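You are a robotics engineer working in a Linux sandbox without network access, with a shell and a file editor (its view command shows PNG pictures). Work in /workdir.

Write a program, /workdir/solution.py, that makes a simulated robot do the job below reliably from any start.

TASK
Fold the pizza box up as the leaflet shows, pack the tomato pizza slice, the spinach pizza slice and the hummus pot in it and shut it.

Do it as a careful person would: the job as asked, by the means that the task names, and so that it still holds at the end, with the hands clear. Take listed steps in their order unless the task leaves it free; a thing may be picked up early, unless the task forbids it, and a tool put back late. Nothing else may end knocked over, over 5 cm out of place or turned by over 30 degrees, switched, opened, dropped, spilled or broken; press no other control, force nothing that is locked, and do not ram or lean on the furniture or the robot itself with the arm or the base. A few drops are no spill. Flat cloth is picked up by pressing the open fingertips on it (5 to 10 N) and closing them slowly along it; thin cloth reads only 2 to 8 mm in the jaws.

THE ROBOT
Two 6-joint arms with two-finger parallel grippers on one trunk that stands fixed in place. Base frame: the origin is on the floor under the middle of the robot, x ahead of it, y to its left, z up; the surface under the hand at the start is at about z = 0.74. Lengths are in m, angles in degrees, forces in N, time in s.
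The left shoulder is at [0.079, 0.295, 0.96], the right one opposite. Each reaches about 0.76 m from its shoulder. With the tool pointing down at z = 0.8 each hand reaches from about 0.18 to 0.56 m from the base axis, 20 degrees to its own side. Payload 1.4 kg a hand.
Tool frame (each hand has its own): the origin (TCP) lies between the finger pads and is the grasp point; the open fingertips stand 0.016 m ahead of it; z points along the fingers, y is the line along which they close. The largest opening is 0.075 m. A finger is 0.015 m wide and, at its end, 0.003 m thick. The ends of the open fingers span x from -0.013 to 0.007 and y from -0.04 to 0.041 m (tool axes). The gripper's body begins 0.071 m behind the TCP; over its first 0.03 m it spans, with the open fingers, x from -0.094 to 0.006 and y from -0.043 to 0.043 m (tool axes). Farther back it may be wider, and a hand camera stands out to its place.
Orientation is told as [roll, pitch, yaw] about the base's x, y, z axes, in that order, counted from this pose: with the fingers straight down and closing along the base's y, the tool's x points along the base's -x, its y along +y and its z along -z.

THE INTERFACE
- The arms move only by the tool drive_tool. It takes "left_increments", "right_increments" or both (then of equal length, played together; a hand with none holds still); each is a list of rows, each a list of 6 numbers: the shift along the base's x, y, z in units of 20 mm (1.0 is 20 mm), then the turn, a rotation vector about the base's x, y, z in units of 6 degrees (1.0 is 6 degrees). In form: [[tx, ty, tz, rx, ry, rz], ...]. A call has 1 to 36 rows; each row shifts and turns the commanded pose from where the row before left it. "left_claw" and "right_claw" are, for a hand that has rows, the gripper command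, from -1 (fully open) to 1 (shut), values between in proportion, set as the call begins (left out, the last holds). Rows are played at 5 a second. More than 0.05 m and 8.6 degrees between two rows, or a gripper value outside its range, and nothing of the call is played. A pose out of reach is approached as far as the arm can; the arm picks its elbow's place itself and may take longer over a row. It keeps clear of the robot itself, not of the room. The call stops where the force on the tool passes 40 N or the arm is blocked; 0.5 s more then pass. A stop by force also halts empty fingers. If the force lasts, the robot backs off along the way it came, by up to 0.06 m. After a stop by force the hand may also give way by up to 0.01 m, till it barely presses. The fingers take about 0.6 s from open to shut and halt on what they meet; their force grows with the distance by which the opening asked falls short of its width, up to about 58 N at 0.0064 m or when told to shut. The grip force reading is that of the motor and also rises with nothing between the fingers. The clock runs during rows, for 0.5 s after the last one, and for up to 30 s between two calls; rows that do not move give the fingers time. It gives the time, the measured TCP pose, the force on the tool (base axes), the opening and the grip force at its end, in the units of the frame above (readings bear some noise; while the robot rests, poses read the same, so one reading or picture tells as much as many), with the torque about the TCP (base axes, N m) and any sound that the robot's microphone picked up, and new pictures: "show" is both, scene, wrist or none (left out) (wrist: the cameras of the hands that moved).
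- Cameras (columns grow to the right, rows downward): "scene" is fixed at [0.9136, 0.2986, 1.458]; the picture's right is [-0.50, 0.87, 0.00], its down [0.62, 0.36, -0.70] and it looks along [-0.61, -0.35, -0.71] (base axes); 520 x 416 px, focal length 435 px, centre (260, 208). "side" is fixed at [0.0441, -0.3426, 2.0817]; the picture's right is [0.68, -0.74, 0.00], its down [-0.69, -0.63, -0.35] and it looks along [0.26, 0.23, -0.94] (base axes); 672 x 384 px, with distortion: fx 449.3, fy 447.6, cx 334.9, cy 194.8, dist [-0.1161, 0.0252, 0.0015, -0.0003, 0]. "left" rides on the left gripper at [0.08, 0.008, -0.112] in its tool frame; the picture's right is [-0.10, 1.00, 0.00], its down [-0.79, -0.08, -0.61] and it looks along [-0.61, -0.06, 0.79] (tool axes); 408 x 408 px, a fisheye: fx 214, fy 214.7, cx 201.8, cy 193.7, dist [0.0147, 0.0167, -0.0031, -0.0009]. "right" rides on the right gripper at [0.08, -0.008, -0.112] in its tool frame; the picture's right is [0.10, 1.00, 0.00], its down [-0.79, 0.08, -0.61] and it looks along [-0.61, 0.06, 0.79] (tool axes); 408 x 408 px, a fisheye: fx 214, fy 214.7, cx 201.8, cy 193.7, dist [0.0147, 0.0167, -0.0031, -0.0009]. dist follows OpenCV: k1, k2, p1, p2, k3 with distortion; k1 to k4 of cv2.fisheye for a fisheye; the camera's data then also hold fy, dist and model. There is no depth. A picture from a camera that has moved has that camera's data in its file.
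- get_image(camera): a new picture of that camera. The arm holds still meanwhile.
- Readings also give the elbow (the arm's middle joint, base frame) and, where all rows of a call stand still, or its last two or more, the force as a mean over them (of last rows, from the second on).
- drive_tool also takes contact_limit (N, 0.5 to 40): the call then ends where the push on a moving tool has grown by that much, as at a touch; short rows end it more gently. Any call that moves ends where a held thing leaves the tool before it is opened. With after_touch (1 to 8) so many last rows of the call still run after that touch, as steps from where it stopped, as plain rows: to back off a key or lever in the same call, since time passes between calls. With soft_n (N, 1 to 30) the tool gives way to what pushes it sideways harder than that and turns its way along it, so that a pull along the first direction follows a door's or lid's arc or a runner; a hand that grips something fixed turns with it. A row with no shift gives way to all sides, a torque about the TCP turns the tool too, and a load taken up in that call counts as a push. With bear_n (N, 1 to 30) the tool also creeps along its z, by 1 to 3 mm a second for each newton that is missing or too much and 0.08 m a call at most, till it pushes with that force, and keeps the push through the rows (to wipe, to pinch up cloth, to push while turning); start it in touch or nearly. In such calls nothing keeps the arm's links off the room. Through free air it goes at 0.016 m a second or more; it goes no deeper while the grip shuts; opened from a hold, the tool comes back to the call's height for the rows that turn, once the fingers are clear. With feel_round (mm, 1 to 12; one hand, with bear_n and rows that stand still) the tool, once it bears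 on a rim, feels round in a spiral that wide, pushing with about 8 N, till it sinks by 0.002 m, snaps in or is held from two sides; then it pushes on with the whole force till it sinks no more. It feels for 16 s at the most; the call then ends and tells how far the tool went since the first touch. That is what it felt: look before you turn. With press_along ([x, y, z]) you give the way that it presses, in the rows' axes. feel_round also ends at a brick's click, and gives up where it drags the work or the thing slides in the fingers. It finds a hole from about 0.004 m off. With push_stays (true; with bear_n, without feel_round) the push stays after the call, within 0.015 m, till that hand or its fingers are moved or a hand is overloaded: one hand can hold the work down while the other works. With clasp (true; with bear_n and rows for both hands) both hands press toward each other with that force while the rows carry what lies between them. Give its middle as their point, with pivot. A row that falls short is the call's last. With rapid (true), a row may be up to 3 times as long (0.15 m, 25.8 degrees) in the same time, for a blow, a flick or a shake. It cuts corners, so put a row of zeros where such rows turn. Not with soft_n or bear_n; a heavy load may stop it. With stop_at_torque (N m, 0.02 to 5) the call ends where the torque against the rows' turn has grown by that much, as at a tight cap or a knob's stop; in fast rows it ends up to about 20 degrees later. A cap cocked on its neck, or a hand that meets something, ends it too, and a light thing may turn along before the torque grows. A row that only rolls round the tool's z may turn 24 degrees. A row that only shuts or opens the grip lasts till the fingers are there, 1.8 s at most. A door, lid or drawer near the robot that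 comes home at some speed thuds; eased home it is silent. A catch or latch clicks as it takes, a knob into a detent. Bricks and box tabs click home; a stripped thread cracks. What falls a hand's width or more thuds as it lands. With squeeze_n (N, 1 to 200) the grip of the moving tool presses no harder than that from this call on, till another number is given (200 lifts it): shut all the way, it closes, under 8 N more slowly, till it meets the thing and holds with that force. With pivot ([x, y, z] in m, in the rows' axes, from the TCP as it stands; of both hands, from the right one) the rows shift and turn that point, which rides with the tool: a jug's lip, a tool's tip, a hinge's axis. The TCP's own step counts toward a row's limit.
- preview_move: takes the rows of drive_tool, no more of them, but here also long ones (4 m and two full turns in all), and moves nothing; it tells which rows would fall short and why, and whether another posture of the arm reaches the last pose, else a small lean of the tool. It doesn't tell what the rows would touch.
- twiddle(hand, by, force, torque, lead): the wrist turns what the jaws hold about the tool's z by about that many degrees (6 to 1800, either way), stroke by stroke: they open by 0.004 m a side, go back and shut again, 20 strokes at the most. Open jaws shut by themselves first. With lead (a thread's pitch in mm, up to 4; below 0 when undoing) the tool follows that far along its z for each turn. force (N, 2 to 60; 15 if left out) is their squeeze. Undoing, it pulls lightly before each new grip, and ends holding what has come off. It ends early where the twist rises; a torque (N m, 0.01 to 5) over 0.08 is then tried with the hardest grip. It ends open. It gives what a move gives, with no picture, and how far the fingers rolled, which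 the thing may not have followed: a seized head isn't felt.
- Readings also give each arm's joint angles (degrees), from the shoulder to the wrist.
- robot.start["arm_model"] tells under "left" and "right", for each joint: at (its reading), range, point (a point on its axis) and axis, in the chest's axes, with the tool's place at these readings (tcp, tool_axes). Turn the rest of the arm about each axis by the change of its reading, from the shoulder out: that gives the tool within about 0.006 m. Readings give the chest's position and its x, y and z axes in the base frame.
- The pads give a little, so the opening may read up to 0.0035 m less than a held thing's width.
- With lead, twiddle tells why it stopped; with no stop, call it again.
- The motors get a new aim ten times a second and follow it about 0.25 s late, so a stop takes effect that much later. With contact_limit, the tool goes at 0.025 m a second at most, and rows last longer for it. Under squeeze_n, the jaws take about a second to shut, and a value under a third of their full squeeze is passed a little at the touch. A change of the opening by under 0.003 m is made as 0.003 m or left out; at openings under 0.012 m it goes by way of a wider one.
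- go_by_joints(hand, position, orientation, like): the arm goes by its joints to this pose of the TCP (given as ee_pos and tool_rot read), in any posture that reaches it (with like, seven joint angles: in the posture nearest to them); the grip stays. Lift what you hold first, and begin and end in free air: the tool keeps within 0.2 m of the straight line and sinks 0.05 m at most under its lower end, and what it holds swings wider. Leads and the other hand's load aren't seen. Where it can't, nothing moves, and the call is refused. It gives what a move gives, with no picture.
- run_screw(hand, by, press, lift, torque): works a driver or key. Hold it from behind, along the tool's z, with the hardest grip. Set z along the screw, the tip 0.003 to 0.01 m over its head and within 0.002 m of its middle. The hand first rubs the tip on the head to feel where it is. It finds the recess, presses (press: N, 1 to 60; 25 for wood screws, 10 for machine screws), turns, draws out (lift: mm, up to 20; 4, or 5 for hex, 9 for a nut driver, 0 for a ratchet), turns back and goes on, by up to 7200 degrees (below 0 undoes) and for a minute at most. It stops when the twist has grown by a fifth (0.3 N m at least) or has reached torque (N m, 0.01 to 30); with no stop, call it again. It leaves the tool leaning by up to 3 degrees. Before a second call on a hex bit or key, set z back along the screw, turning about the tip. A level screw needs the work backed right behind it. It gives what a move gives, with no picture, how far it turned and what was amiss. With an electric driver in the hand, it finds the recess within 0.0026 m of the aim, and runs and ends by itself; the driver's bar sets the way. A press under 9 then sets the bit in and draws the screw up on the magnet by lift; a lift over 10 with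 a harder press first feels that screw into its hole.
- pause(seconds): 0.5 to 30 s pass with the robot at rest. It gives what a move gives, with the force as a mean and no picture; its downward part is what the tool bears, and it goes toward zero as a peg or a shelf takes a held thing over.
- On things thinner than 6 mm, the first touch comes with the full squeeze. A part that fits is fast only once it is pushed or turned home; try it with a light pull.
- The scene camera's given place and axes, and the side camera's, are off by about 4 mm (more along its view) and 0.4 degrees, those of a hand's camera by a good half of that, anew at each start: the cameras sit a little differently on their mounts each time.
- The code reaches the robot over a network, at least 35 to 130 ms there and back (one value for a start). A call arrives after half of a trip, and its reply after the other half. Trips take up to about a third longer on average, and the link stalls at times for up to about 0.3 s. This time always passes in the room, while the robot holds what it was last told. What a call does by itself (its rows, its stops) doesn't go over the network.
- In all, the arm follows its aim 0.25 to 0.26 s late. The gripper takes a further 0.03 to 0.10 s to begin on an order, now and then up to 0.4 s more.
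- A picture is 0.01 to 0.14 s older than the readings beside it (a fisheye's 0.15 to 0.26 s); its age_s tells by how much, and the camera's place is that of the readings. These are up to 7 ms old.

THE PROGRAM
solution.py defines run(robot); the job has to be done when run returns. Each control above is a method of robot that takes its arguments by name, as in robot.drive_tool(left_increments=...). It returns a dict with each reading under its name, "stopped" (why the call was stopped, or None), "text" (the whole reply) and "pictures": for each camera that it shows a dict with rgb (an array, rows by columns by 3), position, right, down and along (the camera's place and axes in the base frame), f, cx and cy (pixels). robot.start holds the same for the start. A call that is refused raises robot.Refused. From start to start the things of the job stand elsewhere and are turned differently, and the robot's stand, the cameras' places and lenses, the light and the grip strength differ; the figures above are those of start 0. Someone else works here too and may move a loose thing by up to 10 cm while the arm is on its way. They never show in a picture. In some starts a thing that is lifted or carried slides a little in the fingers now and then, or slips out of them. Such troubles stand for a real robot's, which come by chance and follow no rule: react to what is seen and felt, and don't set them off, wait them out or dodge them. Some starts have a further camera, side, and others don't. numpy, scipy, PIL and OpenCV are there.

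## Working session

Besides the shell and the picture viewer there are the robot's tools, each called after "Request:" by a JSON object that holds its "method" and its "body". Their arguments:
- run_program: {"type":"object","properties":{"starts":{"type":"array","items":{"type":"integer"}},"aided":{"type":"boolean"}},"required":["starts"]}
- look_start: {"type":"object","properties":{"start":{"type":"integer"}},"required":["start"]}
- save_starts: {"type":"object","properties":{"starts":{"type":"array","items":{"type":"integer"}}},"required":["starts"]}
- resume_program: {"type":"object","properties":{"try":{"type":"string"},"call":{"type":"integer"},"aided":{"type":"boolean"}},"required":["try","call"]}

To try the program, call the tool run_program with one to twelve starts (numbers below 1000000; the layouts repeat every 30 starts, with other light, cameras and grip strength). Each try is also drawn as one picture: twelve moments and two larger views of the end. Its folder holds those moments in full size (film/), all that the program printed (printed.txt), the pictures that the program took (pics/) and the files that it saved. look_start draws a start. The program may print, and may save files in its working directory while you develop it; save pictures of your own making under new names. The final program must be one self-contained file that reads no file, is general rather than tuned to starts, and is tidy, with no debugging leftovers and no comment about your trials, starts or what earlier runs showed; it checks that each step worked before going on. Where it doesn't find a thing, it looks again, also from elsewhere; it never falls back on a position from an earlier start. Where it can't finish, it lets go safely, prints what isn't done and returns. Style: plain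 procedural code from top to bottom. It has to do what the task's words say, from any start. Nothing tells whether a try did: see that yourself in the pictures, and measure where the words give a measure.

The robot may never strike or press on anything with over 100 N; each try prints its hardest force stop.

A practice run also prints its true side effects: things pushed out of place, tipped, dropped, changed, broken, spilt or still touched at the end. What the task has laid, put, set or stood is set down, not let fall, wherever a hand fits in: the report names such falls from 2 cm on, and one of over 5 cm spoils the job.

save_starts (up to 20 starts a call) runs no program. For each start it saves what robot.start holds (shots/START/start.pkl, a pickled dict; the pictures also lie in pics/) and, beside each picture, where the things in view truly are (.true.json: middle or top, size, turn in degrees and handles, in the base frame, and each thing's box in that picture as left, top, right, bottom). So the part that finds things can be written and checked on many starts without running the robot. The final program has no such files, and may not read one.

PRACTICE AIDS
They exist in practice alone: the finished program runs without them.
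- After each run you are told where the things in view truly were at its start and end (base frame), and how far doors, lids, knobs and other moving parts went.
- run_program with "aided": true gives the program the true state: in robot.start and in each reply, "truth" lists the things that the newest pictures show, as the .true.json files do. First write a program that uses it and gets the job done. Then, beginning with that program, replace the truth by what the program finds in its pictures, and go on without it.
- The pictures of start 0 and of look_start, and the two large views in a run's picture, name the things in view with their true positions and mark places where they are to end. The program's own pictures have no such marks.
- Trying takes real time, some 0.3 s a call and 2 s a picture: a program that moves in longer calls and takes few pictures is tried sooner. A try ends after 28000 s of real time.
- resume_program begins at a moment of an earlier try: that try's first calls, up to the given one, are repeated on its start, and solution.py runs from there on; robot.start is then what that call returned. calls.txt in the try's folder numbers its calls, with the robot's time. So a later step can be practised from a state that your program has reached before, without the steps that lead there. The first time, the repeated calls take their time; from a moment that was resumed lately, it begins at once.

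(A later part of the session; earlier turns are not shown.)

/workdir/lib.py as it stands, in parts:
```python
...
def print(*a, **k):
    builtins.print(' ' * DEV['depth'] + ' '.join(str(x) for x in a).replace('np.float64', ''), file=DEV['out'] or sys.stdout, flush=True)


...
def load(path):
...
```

```bash
cd /workdir && cat > tmp/stops.py <<'EOF'
import pickle,sys,glob,numpy as np
np.set_printoptions(suppress=True,precision=0,linewidth=200)
for p in sorted(glob.glob(f'/workdir/runs/{sys.argv[1]}/drive.pkl')):
    R=pickle.load(open(p,'rb'))
    for i,r in enumerate(R):
        if r['stopped']:
            g=r['gap']-r['went'][:3]*1000
            print(p.split('/')[-2][9:],r['call'],r['hand'][0],r['stopped'][11:16],r['stopped'][30:52],'|gap',round(np.linalg.norm(g)),g,'F',np.array(r['force']),'push',r['push'][:3],'lead',r['lead'],len(r['rows']),r['line'][-2:])
EOF
python3 tmp/stops.py '112_start*' | sed -E 's/ +/ /g; s/\. / /g; s/\.\]/]/g; s/\[ /[/g' | cut -c1-210
```

```text
13 192 r row 5 the arm was blocked ( |gap 108 [-87 -25 -60] F [1 -1 4] push [0 0 -20] lead [0 1 11 -1 4 -1] 5 ['start_panel:1425', 'first_lift:1407']
13 193 r row 7 the arm was blocked ( |gap 102 [-81 -19 -59] F [-0 -0 2] push [0 0 -20] lead [0 4 2 12 3 -2] 7 ['start_panel:1425', 'first_lift:1407']
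13 195 r row 5 the arm was blocked ( |gap 115 [-90 -23 -68] F [0 -0 2] push [0 0 -19] lead [1 2 12 -3 4 -1] 5 ['start_panel:1425', 'first_lift:1407']
13 198 r row 2 the force on the tool |gap 19 [3 1 19] F [-1 0 -0] push [0 0 0] lead [0 -2 -0 1 -0 0] 8 ['start_panel:1425', 'first_lift:1415']
13 729 r row 5 the arm was blocked ( |gap 127 [-107 2 -69] F [1 0 -0] push [0 0 -24] lead [-1 4 11 0 -7 1] 5 ['start_panel:1425', 'first_lift:1407']
18 54 r row 5 the force on the tool |gap 59 [26 8 -52] F [1 -0 2] push [0 0 -20] lead [-3 9 -5 -6 -3 -6] 5 ['start_panel:1425', 'first_lift:1407']
19 151 r row 5 the arm was blocked ( |gap 111 [-89 -16 -65] F [1 -1 2] push [0 0 -19] lead [-1 2 11 -0 2 -1] 5 ['start_panel:1425', 'first_lift:1407']
19 152 r row 6 the arm was blocked ( |gap 121 [-98 -14 -70] F [0 -1 2] push [0 0 -19] lead [1 3 4 14 3 -2] 6 ['start_panel:1425', 'first_lift:1407']
20 119 r row 5 the arm was blocked ( |gap 107 [-82 -36 -59] F [1 0 -1] push [0 0 -20] lead [1 1 12 -2 4 -3] 5 ['start_panel:1425', 'first_lift:1407']
20 120 r row 1 the held thing left t |gap 111 [-87 -36 -59] F [2 0 0] push [0 0 -20] lead [-0 4 4 11 2 -3] 7 ['start_panel:1425', 'first_lift:1407']
20 155 r row 5 the arm was blocked ( |gap 112 [-87 -38 -60] F [2 0 1] push [0 0 -20] lead [1 2 11 -1 4 -1] 5 ['start_panel:1425', 'first_lift:1407']
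20 156 r row 4 the held thing left t |gap 96 [-73 -31 -53] F [0 -0 -0] push [0 0 -20] lead [0 4 3 13 1 -3] 7 ['start_panel:1425', 'first_lift:1407']
23 130 r row 5 the arm was blocked ( |gap 107 [-86 -25 -59] F [1 0 0] push [0 0 -19] lead [0 2 11 -1 4 -3] 5 ['start_panel:1425', 'first_lift:1407']
23 131 r row 1 the held thing left t |gap 105 [-84 -27 -58] F [2 1 -1] push [0 0 -19] lead [0 3 3 13 4 -3] 7 ['start_panel:1425', 'first_lift:1407']
24 135 r row 5 the arm was blocked ( |gap 106 [-83 -26 -60] F [0 -0 4] push [0 0 -19] lead [1 2 10 -0 4 -3] 5 ['start_panel:1425', 'first_lift:1407']
24 157 r row 5 the arm was blocked ( |gap 109 [-88 -26 -58] F [2 -1 2] push [0 0 -20] lead [1 1 12 -1 4 -1] 5 ['start_panel:1425', 'first_lift:1407']
24 158 r row 7 the arm was blocked ( |gap 117 [-96 -24 -62] F [1 -0 3] push [0 0 -20] lead [0 3 4 13 2 -2] 7 ['start_panel:1425', 'first_lift:1407']
24 160 r row 5 the arm was blocked ( |gap 115 [-91 -25 -65] F [2 -1 2] push [0 0 -19] lead [1 2 11 -1 3 -1] 5 ['start_panel:1425', 'first_lift:1407']
24 161 r row 6 the arm was blocked ( |gap 136 [-108 -25 -79] F [1 -0 2] push [0 0 -19] lead [0 6 4 14 1 -2] 6 ['start_panel:1425', 'first_lift:1407']
24 381 r row 5 the arm was blocked ( |gap 103 [-103 -6 -1] F [2 -1 0] push [-9 -1 -6] lead [1 6 -0 19 -0 2] 5 ['sweep:1487', 'go:1461']
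24 833 r row 5 the arm was blocked ( |gap 103 [-86 -7 -56] F [1 -0 2] push [0 0 -20] lead [1 1 12 -3 -3 1] 5 ['start_panel:1425', 'first_lift:1407']
24 856 r row 5 the arm was blocked ( |gap 105 [-87 -9 -58] F [1 1 1] push [0 0 -19] lead [1 2 10 -1 -2 3] 5 ['start_panel:1425', 'first_lift:1407']
24 857 r row 7 the arm was blocked ( |gap 112 [-93 -10 -62] F [1 0 2] push [0 0 -19] lead [1 3 4 13 -3 2] 7 ['start_panel:1425', 'first_lift:1407']
26 117 r row 5 the arm was blocked ( |gap 110 [-83 -34 -65] F [2 -0 1] push [0 0 -20] lead [1 2 11 -1 4 -1] 5 ['start_panel:1425', 'first_lift:1407']
26 118 r row 1 the held thing left t |gap 121 [-89 -34 -76] F [1 0 1] push [0 0 -20] lead [0 7 2 13 2 -3] 6 ['start_panel:1425', 'first_lift:1407']
26 676 l row 1 the held thing left t |gap 264 [-180 -187 -47] F [-12 3 -1] push [0 0 0] lead [31 -16 17 9 15 36] 32 ['carry:2008', 'move:846']
29 147 r row 5 the arm was blocked ( |gap 110 [-83 -35 -63] F [2 0 3] push [0 0 -20] lead [1 2 10 0 4 -2] 5 ['start_panel:1425', 'first_lift:1407']
29 149 r row 5 the arm was blocked ( |gap 113 [-85 -34 -68] F [0 -0 4] push [0 0 -19] lead [1 2 11 -0 3 -2] 5 ['start_panel:1425', 'first_lift:1407']
29 426 l row 3 the held thing left th |gap 27 [-9 -11 -23] F [1 -0 1] push [0 -2 -5] lead [3 9 -12 11 5 2] 6 ['roll:1650', 'steer:882']
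7 257 r row 1 the arm was blocked ( |gap 32 [11 -3 -30] F [0 -0 0] push [0 0 0] lead [-1 5 2 -7 1 -2] 6 ['twist_ear:1535', 'move:846']
```

```bash
cd /workdir; wc -l src/*.py; ls runs | tail -20; cat src/c_arm.py
```

```text
   162 src/a_geom.py
   406 src/b_track.py
   361 src/c_arm.py
   260 src/d_see.py
   243 src/dev.py
   166 src/e_place.py
   413 src/f_fold.py
   349 src/g_pack.py
   110 src/h_shut.py
    66 src/i_main.py
  2536 total
105_start23
106_start20
107_start20
108_start20
109_start20
109_start26
110_start26
111_start28
112_start13
112_start18
112_start19
112_start20
112_start23
112_start24
112_start25
112_start26
112_start27
112_start29
112_start6
112_start7
from b_track import *


# ---------------------------------------------------------------- the arms

HANDS = ("left", "right")
OTHER = dict(zip(HANDS, HANDS[::-1]))
JOINTS = [0, 1, 3, 4, 5, 6]
STIFFNESS = np.array([80.0, 80, 80, 10, 10, 10])       # N m per radian
FLEX = np.array([0.03, 0.035, 0.065, 0.065, 0.1, 0])   # the share of a joint's give that its reading misses
MOST_LEAD = 15.0                                       # degrees by which a joint's command may lead
MOST_GAP = (0.106, 0.135)                              # m at the tool, under a weak and a strong push; more counts as blocked
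STRETCHED, BENT, STEADY = 24.0, 42.0, 60.0             # degrees: the straightest elbow to reach, to grasp and not to tremble
TIP = (0, 0, 16)                                       # mm: between the fingertips, in the tool's frame
WIDEST = 75.0                                          # mm
TABLE = 0.74
SHORTFALL = re.compile(r"out of reach.*\(row (\d+): (.*); short by ([\d.]+) m and ([\d.]+) degrees")

world = {}                                             # the robot, its last reply and all that is known of the scene


class Halted(Exception):
    """A move ended against something, or what the hand worked on was not as it should be."""


class NotDone(Exception):
    """A step could not be finished."""


def start_arms(robot):
    reply = robot.start
    world.update(robot=robot, reply=reply, heard="")
    for hand in HANDS:
        model = reply["arm_model"][hand]
        chest = pose(reply["chest position"], np.array(reply["chest axes"]).T)
        u, _, vt = np.linalg.svd(chest[:3, :3] @ np.array(model["tool_axes"]).T)
        world[hand] = {
            "points": apply(chest, np.array(model["point"])[JOINTS]),
            "axes": np.array([unit(chest[:3, :3] @ model["axis"][k]) for k in JOINTS]),
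            "at": np.array(model["at"])[JOINTS], "range": np.array(model["range"])[JOINTS],
            "tool": pose(apply(chest, model["tcp"]), u @ vt),
            "command": read_pose(reply, hand), "adrift": False,
            "offset": np.zeros(6),                     # true joint angles less those read
            "lag": np.array([[0.33, 1.05, 0.45, 0.55, 0.75, 0.45],           # command less reading, turning up
                             [-0.37, -1.25, -0.85, -0.47, -0.8, -0.6]]),      # and turning down
            "push": np.zeros(6),                       # force and torque that the tool is asked to exert
        }
        world[hand]["range"][2, 0] = STRETCHED


def forward(hand, joints):
    """The tool's pose at these joint angles, and its Jacobian."""
    arm = world[hand]
    T, points, axes = np.eye(4), [], []
    for point, axis, angle in zip(arm["points"], arm["axes"], joints - arm["at"]):
        points.append(apply(T, point))
        axes.append(T[:3, :3] @ axis)
        T = T @ about(point, axis * angle)
    T = T @ arm["tool"]
    return T, np.hstack([np.cross(axes, T[:3, 3] - points), axes]).T


def pose_error(goal, T):
    return np.r_[goal[:3, 3] - T[:3, 3], cv2.Rodrigues(goal[:3, :3] @ T[:3, :3].T)[0].ravel()]


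def solve(hand, goal, joints):
    """Joint angles for a tool pose, from a guess near by, and whether they meet it."""
    for _ in range(25):
        T, J = forward(hand, joints)
        error = pose_error(goal, T)
        if np.abs(error).max() < 2e-5:
            return joints, True
        step = np.degrees(np.linalg.solve(J.T @ J + 1e-6 * np.eye(6), J.T @ error))
        joints = joints + step / max(1.0, np.abs(step).max() / 25)
    return joints, False


def reach_for(hand, goal, joints):
    """Joint angles for the next pose of a path; at the end of its reach, the tool leans rather than falls short."""
    limits = world[hand]["range"] + world[hand]["offset"][:, None] + [2, -2]
    found, met = solve(hand, goal, joints)
    if met and np.array_equal(found, np.clip(found, *limits.T)):
        return found
    weight = np.repeat([1, 0.04], 3)
    for _ in range(8):
        T, J = forward(hand, joints)
        error = pose_error(goal, T) * weight
        bounds = np.radians(limits.T - joints)
        joints = joints + 0.7 * np.degrees(lsq_linear(J * weight[:, None], error, bounds, "bvls").x)
    if np.linalg.norm(error) > 0.015:
        raise Halted("a pose is out of reach")
    return joints


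def posture(hand, goal):
    """The joint readings at a pose; far out of range where it can't be reached."""
    arm = world[hand]
    way = goal[:3, 3] - arm["points"][0]
    heading = np.degrees(np.arctan2(way[1], way[0])) * np.sign(arm["axes"][0][2])
    joints, met = solve(hand, goal, np.array([heading, 45.0, 90, 45, 90, 0]))
    return (joints - arm["offset"] + 180) % 360 - 180 if met else arm["range"][:, 0] - 90


def joint_room(hand, goal, elbow=STRETCHED):
    """By how many degrees the joints stay within their ranges at a pose; below zero where it is out of reach."""
    joints, limits = posture(hand, goal), world[hand]["range"]
    return min(*(joints - limits[:, 0]), *(limits[:, 1] - joints), joints[2] - elbow)


def read_joints(hand):
    reply = world["reply"]
    return solve(hand, read_pose(reply, hand), np.array(reply[hand + "_joint angles"])[JOINTS])[0]


def give(hand, joints, push):
    """How far each joint's command has to lead for the tool to push with this force and torque."""
    J = forward(hand, joints)[1]
    lead = J.T @ push / STIFFNESS
    gap = np.linalg.norm(J[:3] @ lead) + 1e-9
    most = np.interp(np.linalg.norm(push[:3]) * min(1, MOST_GAP[1] / gap), (20, 24), MOST_GAP)
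    return np.degrees(lead) / max(1.0, np.degrees(np.abs(lead).max()) / MOST_LEAD, gap / most)


def lag(hand, way=0):
    """By how much the command has to lead for each joint to turn up (1), turn down (-1) or rest (0)."""
    up, down = world[hand]["lag"]
    return (up + down + way * (up - down)) / 2


def true_joints(hand):
    joints = read_joints(hand) + world[hand]["offset"]
    return joints - FLEX * give(hand, joints, world[hand]["push"])


def true_pose(hand):
    return forward(hand, true_joints(hand))[0]


def correct(hand, T, joints):
    """Learn the joints' offsets from where the tool is found to be at these angles."""
    world[hand]["offset"] = world[hand]["offset"] + solve(hand, T, joints)[0] - joints


def opening(hand):
    return world["reply"][hand + "_opening"] * 1000


def wrench(T, at, force):
    """Force and torque about the TCP, for a force in the box's axes at a point of the tool (mm), and a torque if given."""
    load = (np.r_[force, 0, 0, 0][:6].reshape(2, 3) @ world["box"][:3, :3].T).ravel()
    return load + np.r_[0, 0, 0, np.cross(T[:3, :3] @ mm(*at), load[:3])]


def between(a, b, step, turn_step=4.0):
    """Poses from after a up to b, evenly spaced."""
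    shift, spin = b[:3, 3] - a[:3, 3], turn_vector(b[:3, :3] @ a[:3, :3].T)
    count = int(max(1, np.ceil(np.linalg.norm(shift) / step), np.ceil(np.linalg.norm(spin) / turn_step)))
    return [pose(a[:3, 3] + shift * k / count, turn(spin * k / count) @ a[:3, :3]) for k in range(1, count + 1)]


def command_pose(hand, joints):
    limits = world[hand]["range"]
    return forward(hand, np.clip(joints, limits[:, 0] + 1.5, limits[:, 1] - 1.5))[0]


def commands_for(hand, path, pushes):
    """Commands that make the soft, rubbing joints follow a path of true poses and exert the given pushes."""
    arm = world[hand]
    joints = [true_joints(hand)]
    for goal in path:
        joints.append(reach_for(hand, goal, joints[-1]))
    joints = np.array(joints)
    loads = [(1 + FLEX) * give(hand, q, push) for q, push in zip(joints, [arm["push"]] + pushes)]
    steps = np.diff(joints, axis=0)
    aims, lead = [], np.zeros(6)
    for k in range(len(steps)):
        ahead = steps[k:k + 3].sum(0) if k + 1 < len(steps) else steps[max(0, k - 2):].sum(0)
        lead = np.where(np.abs(ahead) > 0.06, np.sign(ahead), lead * 0.7)
        if k == 0:
            aims.append(joints[0] + lag(hand, 0.8 * lead) + loads[0])
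        aims.append(joints[k + 1] + lag(hand, lead) + loads[k + 1])
    arm["push"] = pushes[-1]
    return [command_pose(hand, q - arm["offset"]) for q in aims], joints


def fell_short(hand, reply, poses):
    """After a row that the arm could not reach, note what is commanded now. Gives the poses left, moved off what was in the way."""
    row, reason, far, angle = SHORTFALL.search(reply["text"]).groups()
    a, b = poses[int(row) - 1:int(row) + 1]
    step = pose_error(b, a)
    sizes = np.array([np.linalg.norm(step[:3]) * 1000, np.degrees(np.linalg.norm(step[3:]))])
    share = np.clip(1 - sizes @ [float(far) * 1000, float(angle)] / (sizes @ sizes + 1e-9), 0, 1)
    world[hand].update(command=pose(a[:3, 3] + share * step[:3], turn(share * np.degrees(step[3:])) @ a[:3, :3]), adrift=True)
    if "other arm" in reason:
        away = unit((true_pose(hand) - true_pose(OTHER[hand]))[:3, 3] * [1, 1, 0])
    else:
        away = np.array([1.0, 0, 0]) if "body" in reason else unit(world[hand]["points"][1] - b[:3, 3])
    return [pose(0.005 * away) @ T for T in poses[int(row):]]


def play(hand, poses, jaws=None, **options):
    """Send commanded poses to a hand. Gives whether all were played; a push that is only held up is no reason to halt."""
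    arm, shortfalls = world[hand], 0
    bearing = arm["push"].any() or np.linalg.norm(arm["command"][:3, 3] - world["reply"][hand + "_ee_pos"]) > 0.03
    if jaws is not None:
        options[hand + "_claw"] = float(np.clip(1 - 2 * jaws / WIDEST, -1, 1))
    while poses:
        path = [arm["command"]]
        for goal in poses:
            path += between(path[-1], goal, 0.045, 8.0)
        steps = [pose_error(b, a) for a, b in zip(path, path[1:37])]
        options[hand + "_increments"] = [np.r_[step[:3] / 0.02, np.degrees(step[3:]) / 6].round(5).tolist() for step in steps]
        arm["command"], poses = path[len(steps)], path[37:]
        reply = world["reply"] = world["robot"].drive_tool(**options)
        world["heard"] += " ".join(line for line in reply["text"].split("\n") if line.startswith("heard"))
        if reply["stopped"]:
            pushes = {one: world[one]["push"] for one in HANDS}
            for one in HANDS:
                world[one].update(command=read_pose(reply, one), push=np.zeros(6), adrift=False)
            if pushes[OTHER[hand]].any():
                lean_on(OTHER[hand], pushes[OTHER[hand]])
            if "left the tool" in reply["stopped"] or "blocked" in reply["stopped"] and bearing:
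                return False
            raise Halted(reply["stopped"])
        if SHORTFALL.search(reply["text"]):
            poses, shortfalls = fell_short(hand, reply, path), shortfalls + 1
            if shortfalls > 6:
                raise Halted("a pose was out of reach")
    return True


def restart_command(hand):
    """Make the commanded pose known again after the arm has fallen short of it."""
    reply = world["reply"]
    world["reply"] = world["robot"].go_by_joints(hand=hand, position=reply[hand + "_ee_pos"], orientation=reply[hand + "_tool_rot"],
                                                 like=reply[hand + "_joint angles"])
    world[hand].update(command=read_pose(reply, hand), push=np.zeros(6), adrift=False)


def lean_on(hand, push):
    """Exert a force and torque from where the tool stands."""
    arm = world[hand]
    for _ in range(3):
        joints, arm["push"] = true_joints(hand), push
        if play(hand, [command_pose(hand, joints - arm["offset"] + lag(hand) + (1 + FLEX) * give(hand, joints, push))] * 2):
            return
    raise Halted("a push could not be kept up")


def follow(hand, path, push=(0, 0, 0), at=TIP, jaws=None, rest=1, fade=4, **options):
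    """Take the tool along true poses, one a row, while its push (N, box axes) goes over to the given ones."""
    arm = world[hand]
    forces = np.broadcast_to(np.asarray(push, float), (len(path), np.shape(push)[-1]))
    for _ in range(4):
        shares = np.minimum(1, np.arange(1, len(path) + 1) / min(len(path), fade))
        pushes = [arm["push"] * (1 - share) + share * wrench(T, at, force) for T, force, share in zip(path, forces, shares)]
        commands, joints = commands_for(hand, path, pushes)
        if play(hand, commands + commands[-1:] * rest, jaws, **options):
            return joints
        here = true_pose(hand)
        nearest = np.argmin([np.linalg.norm(pose_error(T, here) * [1, 1, 1, 0.1, 0.1, 0.1]) for T in path])
        left = np.minimum(np.arange(nearest, max(len(path), nearest + 3)), len(path) - 1)
        path, forces = [path[k] for k in left], forces[left]
    raise Halted("the move was cut short again and again")


def stay(hand, rows, push=(0, 0, 0), **options):
    follow(hand, [true_pose(hand)] * rows, push, **options)


def move(hand, *goals, step=0.02, **options):
    """Go through free air by way of these poses, easing in at the end, and learn how far the joints lag."""
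    arm, path = world[hand], [true_pose(hand)]
    for goal in goals:
        if len(path) == 1 or np.abs(pose_error(goal, path[-1])).max() > 1e-4:
            path += between(path[-1], goal, step, 5.0)
    last = pose_error(path[-1], path[-2])
    ending = [pose(path[-1][:3, 3] - last[:3] * f, turn(-np.degrees(last[3:]) * f) @ path[-1][:3, :3]) for f in (0.45, 0.15, 0)]
    joints = follow(hand, path[1:-1] + ending, **options)
    if len(joints) > 4 and joints[-4:, 2].min() > BENT + 12 and "push" not in options and not arm["adrift"]:
        reached = read_joints(hand)
        lead, last = solve(hand, arm["command"], reached)[0] - reached, joints[-1] - joints[-4]
        for j in np.where((np.abs(last) > 0.4) & (np.abs(last) < 5))[0]:
            way = int(last[j] < 0)
            if abs(lead[j] - arm["lag"][way, j]) < 1.0:
                arm["lag"][way, j] += 0.3 * np.clip(lead[j] - arm["lag"][way, j], -0.5, 0.5)


def settle(hand, goal, within=1.2):
    """Nudge the tool till it is within so many mm of its goal; a joint that has hardly any way to go is left alone."""
    arm = world[hand]
    weight = np.array([1000, 1000, 700, 60, 60, 40.0])
    for _ in range(5):
        joints = read_joints(hand)
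        T, J = forward(hand, joints + arm["offset"])
        error = pose_error(goal, T) * weight
        if np.linalg.norm(error[:3]) < within and np.linalg.norm(error[3:]) < 1.5:
            break
        used = np.ones(6, bool)
        while True:
            step = np.zeros(6)
            step[used] = np.degrees(np.linalg.lstsq(J[:, used] * weight[:, None], error, rcond=0.002)[0])
            size = np.where(used, np.abs(step), np.inf)
            if size.min() > 0.2 or used.sum() == 2:
                break
            used[size.argmin()] = False
        aims = [joints + f * step + lag(hand, g * np.sign(step)) for f, g in ((0, 0.6), (0.6, 0.9), (1, 0.95))]
        play(hand, [command_pose(hand, q) for q in aims])


def steer(hand, path, pushes, at=TIP, extra=(0, 0, 0), gain=0.5, **options):
    """Follow a short stretch in touch with the work. Gives the push to add on the next one, to make up what it fell short."""
    pushes = np.array(pushes, float)
    pushes[..., :3] += extra
    follow(hand, path, pushes, at, **options)
    T, J = forward(hand, true_joints(hand))
    J = J[:3] + np.cross(J[3:].T, T[:3, :3] @ mm(*at)).T
    short = apply(path[-1], mm(*at)) - apply(T, mm(*at))
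    more = np.clip(gain * np.linalg.solve(J @ (J / STIFFNESS).T, short) @ world["box"][:3, :3], -1.5, 1.5)
    world[hand]["push"] = world[hand]["push"] + wrench(T, at, more)
    return extra + more


# Poses over the box are given in mm in its frame.

def facing(yaw=0, lean=0, tilt=0):
    """The tool's axes: turned by yaw, its fingertips tilted away from the robot and then leant toward the front wall."""
    return turn([lean, 0, 0]) @ turn([0, -tilt, 0]) @ tool_matrix(0, 0, yaw)


def spot(point, axes, at=TIP, frame=None):
    """The tool's pose that has a point of it at a place over the box, or in another frame."""
    return (world["box"] if frame is None else frame) @ pose(mm(*point) - axes @ mm(*at), axes)


def where(hand, at=TIP):
    return apply(inverse(world["box"]) @ true_pose(hand), mm(*at)) * 1000


def raised(T, height):
    return pose(mm(0, 0, height)) @ T


def lifted(T, height):
    """The pose, raised if need be till the fingertips are so many mm over the table."""
    return raised(T, max(0, height - (apply(T, mm(*TIP))[2] - TABLE) * 1000))


def approach(hand, goal, height=105, **options):
    """Go to a pose by way of a safe height; the hand takes a half turn by way of its middle position."""
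    way = [lifted(true_pose(hand), height), lifted(goal, height), goal]
    if way[0][:3, 0] @ goal[:3, 0] < cosd(150):
        way.insert(1, pose((way[0] + way[1])[:3, 3] / 2 - mm(40, 0, 0), facing()))
    move(hand, *way, step=0.03, **options)


def stretches(way, rows):
    """The rows of numbers that lead evenly from each line of a table to the next."""
    way = np.array(way, float)
    return [np.linspace(a, b, rows + 1)[1:] for a, b in zip(way, way[1:])]
```

```bash
cd /workdir; cat src/f_fold.py
```

```text
from e_place import *


# ---------------------------------------------------------------- folding the box

SIDES, WINGS = ("near side", "far side"), ("far wing", "near wing")
EARS = ("far back ear", "near back ear", "near front ear", "far front ear")
LATCHED = {"top": 82.0, "inner": 97.0, **dict.fromkeys(("front", *SIDES, *EARS[2:]), 89.5)}
STARTED = 9                                            # degrees from which a finger can push a panel up by its edge


def ray(angle):
    return np.array([cosd(angle), sind(angle)])


def sprung_back(angle):
    return max(0.0, 0.64 * (angle - 17))


def crease_frame(name, along):
    """In the box's frame: x runs out over the flat panel and y along its crease. Also the panel's length and width (mm)."""
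    _, point, axis, outline = PANELS[name]
    C = pose(point + np.abs(axis) * along / 1000, np.stack([np.cross([0, 0, 1.0], axis), -axis, [0, 0, 1]], 1))
    length, width = np.ptp(outline @ C[:2, :2], axis=0) * 1000
    return C, length - 2.8 * (name == "inner"), width


def first_lift(name, along, inside):
    """Start a flat panel: pinch it from so many mm inside its crease to its edge, and roll the hand over the inner finger."""
    C, length, _ = crease_frame(name, along)
    yaw = max((90, -90), key=lambda yaw: min(8, joint_room("right", spot(apply(C, mm(22, 0, 30)) * 1000, facing(yaw)), STEADY)))
    axes = turn(2.3 * C[:3, 1]) @ facing(yaw * abs(C[0, 0]))
    inner, wide, clear = -np.sign(axes[:, 1] @ C[:3, 0]), length + 15, 9 + length * sind(world["angles"][name])
    trail = []

    def at(z, jaws=wide):
        return spot(apply(C, mm(-inside, 0, z + 1.3)) * 1000, axes, (0, inner * jaws / 2, 16))

    approach("right", at(clear + 18), jaws=wide, squeeze_n=200)
    look("right")
    if (world["box"] @ C)[0, 3] < world["near edge"] + 0.01:
        raise Halted("the crease is not over the table")
    move("right", at(clear + 12), at(clear), step=0.008)
    settle("right", at(clear))
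    world["play"][name] = 3.0
    move("right", at(0), step=0.003, push=(0, 0, 0))
    follow("right", [at(0)] * 3, (0, 0, -12))
    follow("right", [at(0, wide - 13 * min(1, k / 4)) for k in range(7)], (0, 0, -12), jaws=0, squeeze_n=9)
    T = true_pose("right")
    follow("right", [T] * 4, (0, 0, -24))
    follow("right", [T] * 2, (0, 0, -24), jaws=0, squeeze_n=17)
    T = inverse(world["box"]) @ true_pose("right")
    print(f"pinched {opening('right') - length:.1f}, inner finger at", (apply(inverse(C) @ T, mm(0, inner * opening("right") / 2, 16)) * 1000).round(1))
    pivot, angle = apply(T, mm(0, inner * opening("right") / 2, 16)) * 1000, 0
    while angle < 42 and opening("right") > 0.6 * length:
        finger = (0, inner * opening("right") / 2, 16)
        follow("right", [spot(pivot, turn(-C[:3, 1] * (angle + k)) @ T[:3, :3], finger) for k in (2, 4, 6)],
               (0, 0, -24 + 0.3 * max(0, angle - 12)), finger)
        angle += 6
        trail.append(round(opening("right") - length, 1))
    print("rolled", trail)
    world["angles"][name] += sprung_back(angle - 6 * (opening("right") < 0.6 * length))
    world["play"][name] = 1.0
    T = true_pose("right")
    follow("right", [T] * 3 + [raised(T, z) for z in (2, 4, 6)], jaws=opening("right") + 8, squeeze_n=200)
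    play("right", [world["right"]["command"]] * 2, WIDEST)
    move("right", T @ pose([0, 0, -0.045]), at(70))


def start_panel(name, along, stage):
    for inside in (5, 7.5, 3):
        if world["angles"][name] < STARTED:
            place_box(stage)
            park("left")
            first_lift(name, along, inside)


def sweep(name, along, axes, top):
    """With the outer finger, push a started panel over to an angle from which it springs back to where it belongs."""
    C, length, width = crease_frame(name, along)
    finger = (7 * (abs(axes[2, 0]) > 0.1), np.sign(axes[:, 1] @ C[:3, 0]) * WIDEST / 2, 16)
    axes, start, bias = turn(4 * C[:3, 1]) @ axes, world["angles"][name], 0.0
    edge = length * ray(start) + 1.3 * ray(start - 90)
    lap = min(14.0, edge[1])                           # how far the fingertip reaches down past the edge
    grip = min(3.8, 1.5 + 2.5 * cosd(start))

    def at(out, up):
        return spot(apply(C, mm(out + bias, 0, up)) * 1000, axes, finger)

    def here():
        return apply(inverse(C), where("right", finger) / 1000)[::2] * 1000 - [bias, 0]

    def state():
        """The panel's angle as the fingertip tells it, and how far from the crease that bears on it."""
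        out, up = here()
        if out > 1.3:
            return np.degrees(np.arctan2(up + lap, out) + 1.3 / length), np.clip(up if out < 8 else length, length - lap - 6, length - lap)
        return np.degrees(np.arctan2(up, out) + 1.3 / np.hypot(out, up)), np.hypot(out, up)

    def place(angle, lever):
        return 1.3 * ray(angle - 90) + (length * ray(angle) - [0, lap] if angle < 90 else lever * ray(angle))

    def force(angle, lever, extra):
        moment = 0.88 * width * ramp(angle - start, -4, 17 + 0.56 * start) + 150 * (name in SIDES) * ramp(angle, 133, 142)
        if angle >= 90:
            return (moment / lever + extra) * ray(angle + 90) - ray(angle) * np.clip(1 + 0.4 * (lever - length + 10), 0.5, 3)
        inward = max(moment / length / max(sind(angle), 0.85), grip * (angle < 60)) + extra * max(sind(angle), 0.65)
        return np.array([-1, np.clip(((moment / length + extra) / inward - sind(angle)) / max(cosd(angle), 0.5), -0.3, 0.3)]) * inward

    def go(places, forces, fade):
        follow("right", [at(*p) for p in places], np.array(forces) @ C[:3, [0, 2]].T, finger, fade=fade)

    touch = edge - [0, lap]
    approach("right", at(edge[0] + 13, 70), jaws=WIDEST, squeeze_n=200)
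    look("right")
    move("right", at(*edge + [13, 10]), step=0.01)
    settle("right", at(*edge + [13, 10]), 2)
    move("right", at(*touch + [12, 1]), step=0.005, push=(0, 0, 0))
    expect(name, start, 90)
    go([touch + [max(0, 12 - 3 * k), 0] for k in range(9)], [(-grip * ramp(k, 3, 6), 0) for k in range(9)], 1)
    if start < 35:
        correct("right", raised(true_pose("right"), max(0, -here()[1])), true_joints("right"))
        bias = np.clip(here()[0] - edge[0], -6, 3)
    extra, checks = 0.8, [70, 115] * (name in WINGS)
    for _ in range(40):
        if checks and (state()[0] > checks[0] or extra > 3):
            track(**{name: state()[0]})
            look("right", shift=0.005)
            checks, bias = checks[1:], 0.0
            print("felt", state())
            expect(name, start, 90)
        angle, lever = state()
        if angle > top - 2 or extra > 4.4:
            break
        step = np.clip(0.6 * (top - angle), 4, 11)
        angles = angle + step * np.array([0.33, 0.67, 1])
        go([place(a, lever) for a in angles], [force(a, lever, extra) for a in angles], 2)
        DEV['peek'] and peek("right", f"felt {state()[0]:.0f} here {here()} extra {extra:.1f}", finger)
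        extra = np.clip(0.95 * extra + 0.07 * (0.8 * step - state()[0] + angle), -2, 4.5)
    angle, lever = state()
    print(f"swept to {angle:.0f} lever {lever:.0f} extra {extra:.1f}")
    angles = np.linspace(angle, max(sprung_back(angle) - 2, 60), 7)[1:]
    go([place(a, lever) for a in angles], [force(a, lever, 0) * share for a, share in zip(angles, np.linspace(0.6, 0, 6))], 1)
    (out, up), bias = place(angles[-1], lever), 0.0
    move("right", at(out + 12, up + 6), at(out + 14, 90), step=0.01)
    expect(name, sprung_back(angle), 25)


def raise_side(name, stage, lifts, hold, tilt):
    for panel in lifts:
        start_panel(panel, 0, stage)
    if STARTED <= world["angles"][name] < 84:
        place_box(stage)
        approach("right", spot((-110 if "near" in name else 110, -100, 110), facing(90, 28)))
        press_down("left", *hold, facing(0, -35, tilt), 25)
        sweep(name, -35, facing(90, 28), 155 if world["angles"][name] < 60 else 162)
        for end in ("front", "back"):
            expect(name.replace("side", end + " ear"), -20, 25)
        look("right")
        let_up("left")
    return world["angles"][name] >= 84 and min(world["angles"][panel] for panel in lifts) >= STARTED


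def raise_near_side():
    return raise_side("near side", "start", ["near side"], (0, 60), 12)


def raise_far_side():
    return raise_side("far side", "sides", ["far side", "inner"], (-45, 50), 0)


def twist_ear(name):
    """Pinch an ear from above and turn it in about its crease."""
    out, ahead = 1 if "far" in name else -1, 1 if "front" in name else -1
    lever, side = 44 if out > 0 else 33, PANELS[name][0]

    def at(angle, z, aside=0.0):
        way = ahead * (90 + out * angle)
        return spot((out * (91.5 + aside) + lever * cosd(way), ahead * 78.3 + lever * sind(way), z), facing(way - 180 * (out > 0)))

    start = next((a for a in np.arange(max(world["angles"][name], -25), 90, 3) if joint_room("right", at(a, 60)) > 4), 90)
    aside = 36 * cosd(world["angles"][side]) + lever * sind(start - world["angles"][name]) / max(cosd(start), 0.5)
    approach("right", at(start, 68, aside), jaws=50, squeeze_n=200)
    look("right")
    move("right", at(start, 32, aside), step=0.01)
    settle("right", at(start, 31, aside), 2)
    expect(name, start, 90)
    follow("right", [at(start, 31, aside * share) for share in (1, 1, 1, 0.7, 0.4, 0, 0)], jaws=0, squeeze_n=16)
    for a, b in ((start, 110), (110, 162), (162, 92)):
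        follow("right", [at(angle, 31) for angle in np.linspace(a, b, int(abs(b - a) / 7) + 2)[1:]])
    follow("right", [at(92, 31)] * 3, jaws=20, squeeze_n=200)
    move("right", at(92, 100))
    expect(name, 84, 25)
    look("right", shift=0.005)


def fold_ears():
    place_box("ears")
    approach("right", spot((0, -130, 120), facing(45)))
    press_down("left", 55, 172, facing(0, -42), 16)
    for name in EARS:
        if world["angles"][name] < 74:
            twist_ear(name)
    approach("right", spot((-10, -35, 110), facing(0, 17)))
    let_up("left")
    world["angles"].update(inner=10.0, top=-2.0)
    return min(world["angles"][name] for name in EARS) >= 74


def wall_top(angle):
    """Where the front wall's upper crease is (v, z) at this angle of the wall."""
    return np.array([81.5, 1.3]) + 49.1 * ray(angle)


def front_bend():
    """How far the inner wall is turned over against the front wall."""
    return world["angles"]["top"] + world["angles"]["inner"]


def expect_front(wall, bend):
    for name, angle in (("front", wall), ("top", bend / 2), ("inner", bend / 2)):
        expect(name, angle, 20)


def scoop():
    """Get the fingertips under the inner wall's edge and lift the whole front of the blank."""
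    def at(v, z):
        return spot((-10, v, z), facing(0, -30))

    approach("left", at(196, 30), jaws=0, squeeze_n=200)
    look("left")
    move("left", at(196, 5), step=0.008)
    settle("left", at(196, 3), 2)
    expect_front(38, 22)
    for way in ([(196, 3, 0, 0), (183, 2.5, -1, 0), (179, 15, -1.5, 0), (174, 29, -2, 0), (168, 39.5, -2.3, 0)],
                [(168, 39.5, -2, 0), (152, 56, -2.5, 0), (130, 70, -2.5, 0), (105, 79, -2.5, -0.5), (85, 81, -2.5, -1)]):
        extra = np.zeros(3)
        for rows in stretches(way, 4):
            extra = steer("left", [at(*row[:2]) for row in rows], np.c_[np.zeros(4), rows[:, 2:]], extra=extra)
    follow("left", [at(*row) for row in np.linspace((95, 84), (150, 100), 5)])
    move("left", spot((-30, 120, 125), facing(0, -5, 15)))
    look("left", "right")


def prebend(short):
    """Clamp the inner wall and the wall's top, so many mm short of the front wall, and bend them over against that."""
    def at(wall, slope, back=0):
        return spot((-10 - 0.27 * back, *(wall_top(wall) + (short + back) * ray(slope))), facing(0, slope - 90, 15))

    def now():
        return world["angles"]["front"], world["angles"]["front"] + front_bend()

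    approach("left", at(*now(), 70), jaws=36, squeeze_n=200)
    look("left")
    wall, slope = now()
    move("left", at(wall, slope), step=0.01)
    settle("left", at(wall, slope))
    expect_front(23, 70)
    peek("left", "in")
    follow("left", [at(wall, slope)] * 5, jaws=0)
    peek("left", "clamped")
    way = [(wall, slope, 2), (0.6 * wall, 0.6 * slope + 40, 6), (0.25 * wall, 100, 9), (2, 112, 11), (2, 117, 12), (12, 108, 3), (27, 98, -1)]
    for rows in stretches(way, 5):
        if where("left")[2] < wall_top(wall)[1] + short + 16:
            follow("left", [at(*row[:2]) for row in rows], [(0, *(row[2] * ray(row[0] - 90))) for row in rows])
            peek("left", f"{rows[-1, :2]}")
    stay("left", 3, jaws=36)
    move("left", true_pose("left") @ pose([0, 0, -0.07]), spot((-30, 120, 125), facing(0, -5, 15)))
    look("left", "right")


def roll():
    """With the outer finger, stand the front wall up; with the other, turn the inner wall down and squeeze it home."""
    def at(v, z, lean, jaws):
        return spot((-10, v, z), facing(0, -lean, 15), (0, jaws / 2, 16))

    def behind(wall):
        return wall_top(wall) - 11 * ray(wall) + (1.3 + 8 * sind(max(0, 50 - wall))) * ray(wall - 90)

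    def astride(bend):
        """One fingertip behind the standing wall, the other on the inner wall: place, lean, opening and the push needed."""
        v, z = wall_top(88) + 6.8 * ray(88 + min(0.72 * bend, 92)) + 33 * ray(88 + bend) + 1.3 * ray(bend)
        low, load = min(z, np.interp(bend, [60, 110], [38, 33])), ramp(bend - bent, 0, 55)
        return 85, low, np.degrees(np.arctan2(z - low, 85 - v)), np.hypot(z - low, 85 - v), 3.2 * load - 4.4, -6 * load

    start, bent = world["angles"]["front"], min(front_bend(), 85)
    first = astride(max(bent - 12, 50))
    approach("left", at(*behind(start) + [55, 58], 40, WIDEST), jaws=WIDEST, squeeze_n=200)
    look("left")
    move("left", at(*behind(start) + [10, -2], 40, WIDEST), step=0.01)
    expect_front(50, 95)
    way = [(*behind(start) + [10, -2], 40, WIDEST, 0, 0)]
    way += [(*behind(wall), np.interp(wall, [start, 88], [40, first[2]]), WIDEST, *ray(wall + 90) * np.interp(wall, [start, 75, 88], [0.5, 4, 4.4]))
            for wall in np.linspace(start, 88, 6)[1:]]
    way += [(*first[:3], jaws, *first[4:]) for jaws in np.linspace(WIDEST, first[3], 4)[1:]]
    way += [astride(bend) for bend in np.linspace(max(bent - 12, 50), 128, 6)[1:]] + [(85, z, 0, 36, -1, -7) for z in (20, 11, 10)]
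    extra = np.zeros(3)
    for rows in stretches(way, 4):
        finger = (0, rows[-1, 3] / 2, 16)
        extra = 0.7 * steer("left", [at(*row[:4]) for row in rows], np.c_[np.zeros(4), rows[:, 4:]], finger, extra, 0.35, jaws=rows[-1, 3])
        peek("left", f"{rows[-1, :4].round()}", finger)
        if where("left", finger)[2] > rows[-1, 1] + 16:
            break
    height = where("left")[2]
    for squeeze in (15, 26, 36, 46, 58):
        if height < 25 and opening("left") > 11:
            follow("left", [spot((-10, 76, height), facing(tilt=15))] * 6, jaws=0, squeeze_n=squeeze)
            peek("left", f"squeeze {squeeze}")
    home = height < 25 and 5 < opening("left") < 11
    for squeeze in (26, 20, 15, 11) if home else ():
        follow("left", [spot((-10, 77, where("left")[2]), facing(tilt=15))] * 5, (0, 0, -13), jaws=0, squeeze_n=squeeze)
        peek("left", f"ease {squeeze}")
    stay("left", 4, jaws=36 if home else WIDEST, squeeze_n=200)
    move("left", raised(true_pose("left"), 75) @ pose([0, 0, -0.015]))
    return home


def seat():
    """Press the front wall's top down so that the tabs go into their slots."""
    def at(z):
        return spot((0, 78, z), facing(90, 8))

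    approach("right", at(95), jaws=60, squeeze_n=200)
    look("right")
    move("right", at(61), step=0.01)
    settle("right", at(60))
    move("right", at(54), step=0.003, push=(0, 0, 0))
    for press in (7, 14, 21):
        follow("right", [at(53)] * 4, (0, 0, -press))
        peek("right", f"press {press}")
    let_up("right", 110)
    look("right")


def fold_front():
    if front_bend() < 165:
        place_box("front")
        approach("left", spot((0, 190, 110), facing(0, -30)))
        press_down("right", -10, -35, facing(0, 17), 22)
        if world["angles"]["front"] < 15:
            scoop()
        short = 3.5
        for _ in range(3):
            before = front_bend()
            if before < 58 and world["angles"]["front"] + before > 30:
                prebend(short)
                short += 3 if front_bend() < before + 10 else -2.5
        world["heard"] = ""
        if front_bend() >= 50 and roll():
            world["angles"].update(LATCHED)
            world["doubts"] = {}
        else:
            look("left", "right")
        let_up("right")
    if front_bend() >= 165:
        park("left")
        seat()
    if world["heard"].count("click") >= 2:
        world["angles"].update(LATCHED)
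        world["play"].update(dict.fromkeys(LATCHED, 0.05))
    return front_bend() >= 165 and world["heard"].count("click") >= 2


def raise_lid_parts():
    for name, along, stage in (("near wing", -220, "near wing"), ("far wing", -220, "lid"), ("flap", 0, "lid")):
        start_panel(name, along, stage)
    place_box("lid")
    approach("right", spot((60, -260, 110), facing(90, 12)))
    press_down("left", 0, -58, facing(0, -20), 26)
    for name, pull in zip(WINGS, (2.5, -2.5)):
        if STARTED <= world["angles"][name] < 84:
            brace("left", (pull, 0, -26))
            sweep(name, -187, facing(90, 12), 165)
            look("right", shift=0.004)
    if STARTED <= world["angles"]["flap"] < 32:
        brace("left", (0, -2, -26))
        sweep("flap", 0, facing(), 100)
        look("right", shift=0.004)
    let_up("left")
    return min(world["angles"][name] for name in WINGS) >= 84 and world["angles"]["flap"] >= 32


def raise_back():
    """Take the lid by its flap and swing it up, taut, so that the back wall folds; then bend the flap in."""
    crease = (0, 0, 30)

    def at(angle, lean, back=0):
        return spot((-20, -81.5 - 202.7 * cosd(angle), 1.3 + 202.7 * sind(angle)), facing(0, lean, 30), (0, 0, 30 + back))

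    start = world["angles"]["back"] + 0.76 * world["angles"]["lid"]
    lean = np.interp(start, [0, 45], [15, -5])
    approach("right", at(start, lean, 80), 105 + 3 * start, jaws=66, squeeze_n=200)
    look("right")
    move("right", at(start, lean, 2), step=0.01)
    settle("right", at(start, lean, 1), 2)
    follow("right", [at(start, lean)] * 8, jaws=0, squeeze_n=30)
    for name, angle in (("back", 40), ("lid", 2), ("flap", 45)):
        expect(name, angle, 15)
    way = [(start, lean, 4, 0)] + [row for row in [(20, 8, 4, 0.6), (45, -2, 4, 0.9), (70, -12, 4, 1)] if row[0] > start + 5]
    for rows in stretches(way + [(97, -22, 4, 1.2), (97, -22, 4, 1.2), (70, -28, 2, 0), (48, -52, 2, -1), (48, -25, 1, -0.5), (48, -5, 0, 0)], 9):
        if opening("right") > 1.2:
            follow("right", [at(*row[:2]) for row in rows], [(0, *(pull * ray(180 - a) + lift * ray(90 - a))) for a, _, pull, lift in rows], crease)
    stay("right", 3, jaws=60, squeeze_n=200)
    move("right", true_pose("right") @ pose([0, 0, -0.06]))
    look("right")


def stand_back():
    place_box("lid")
    press_down("left", 0, -10, facing(0, -27, 8), 18)
    raise_back()
    let_up("left")
    return world["angles"]["back"] >= 28
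```

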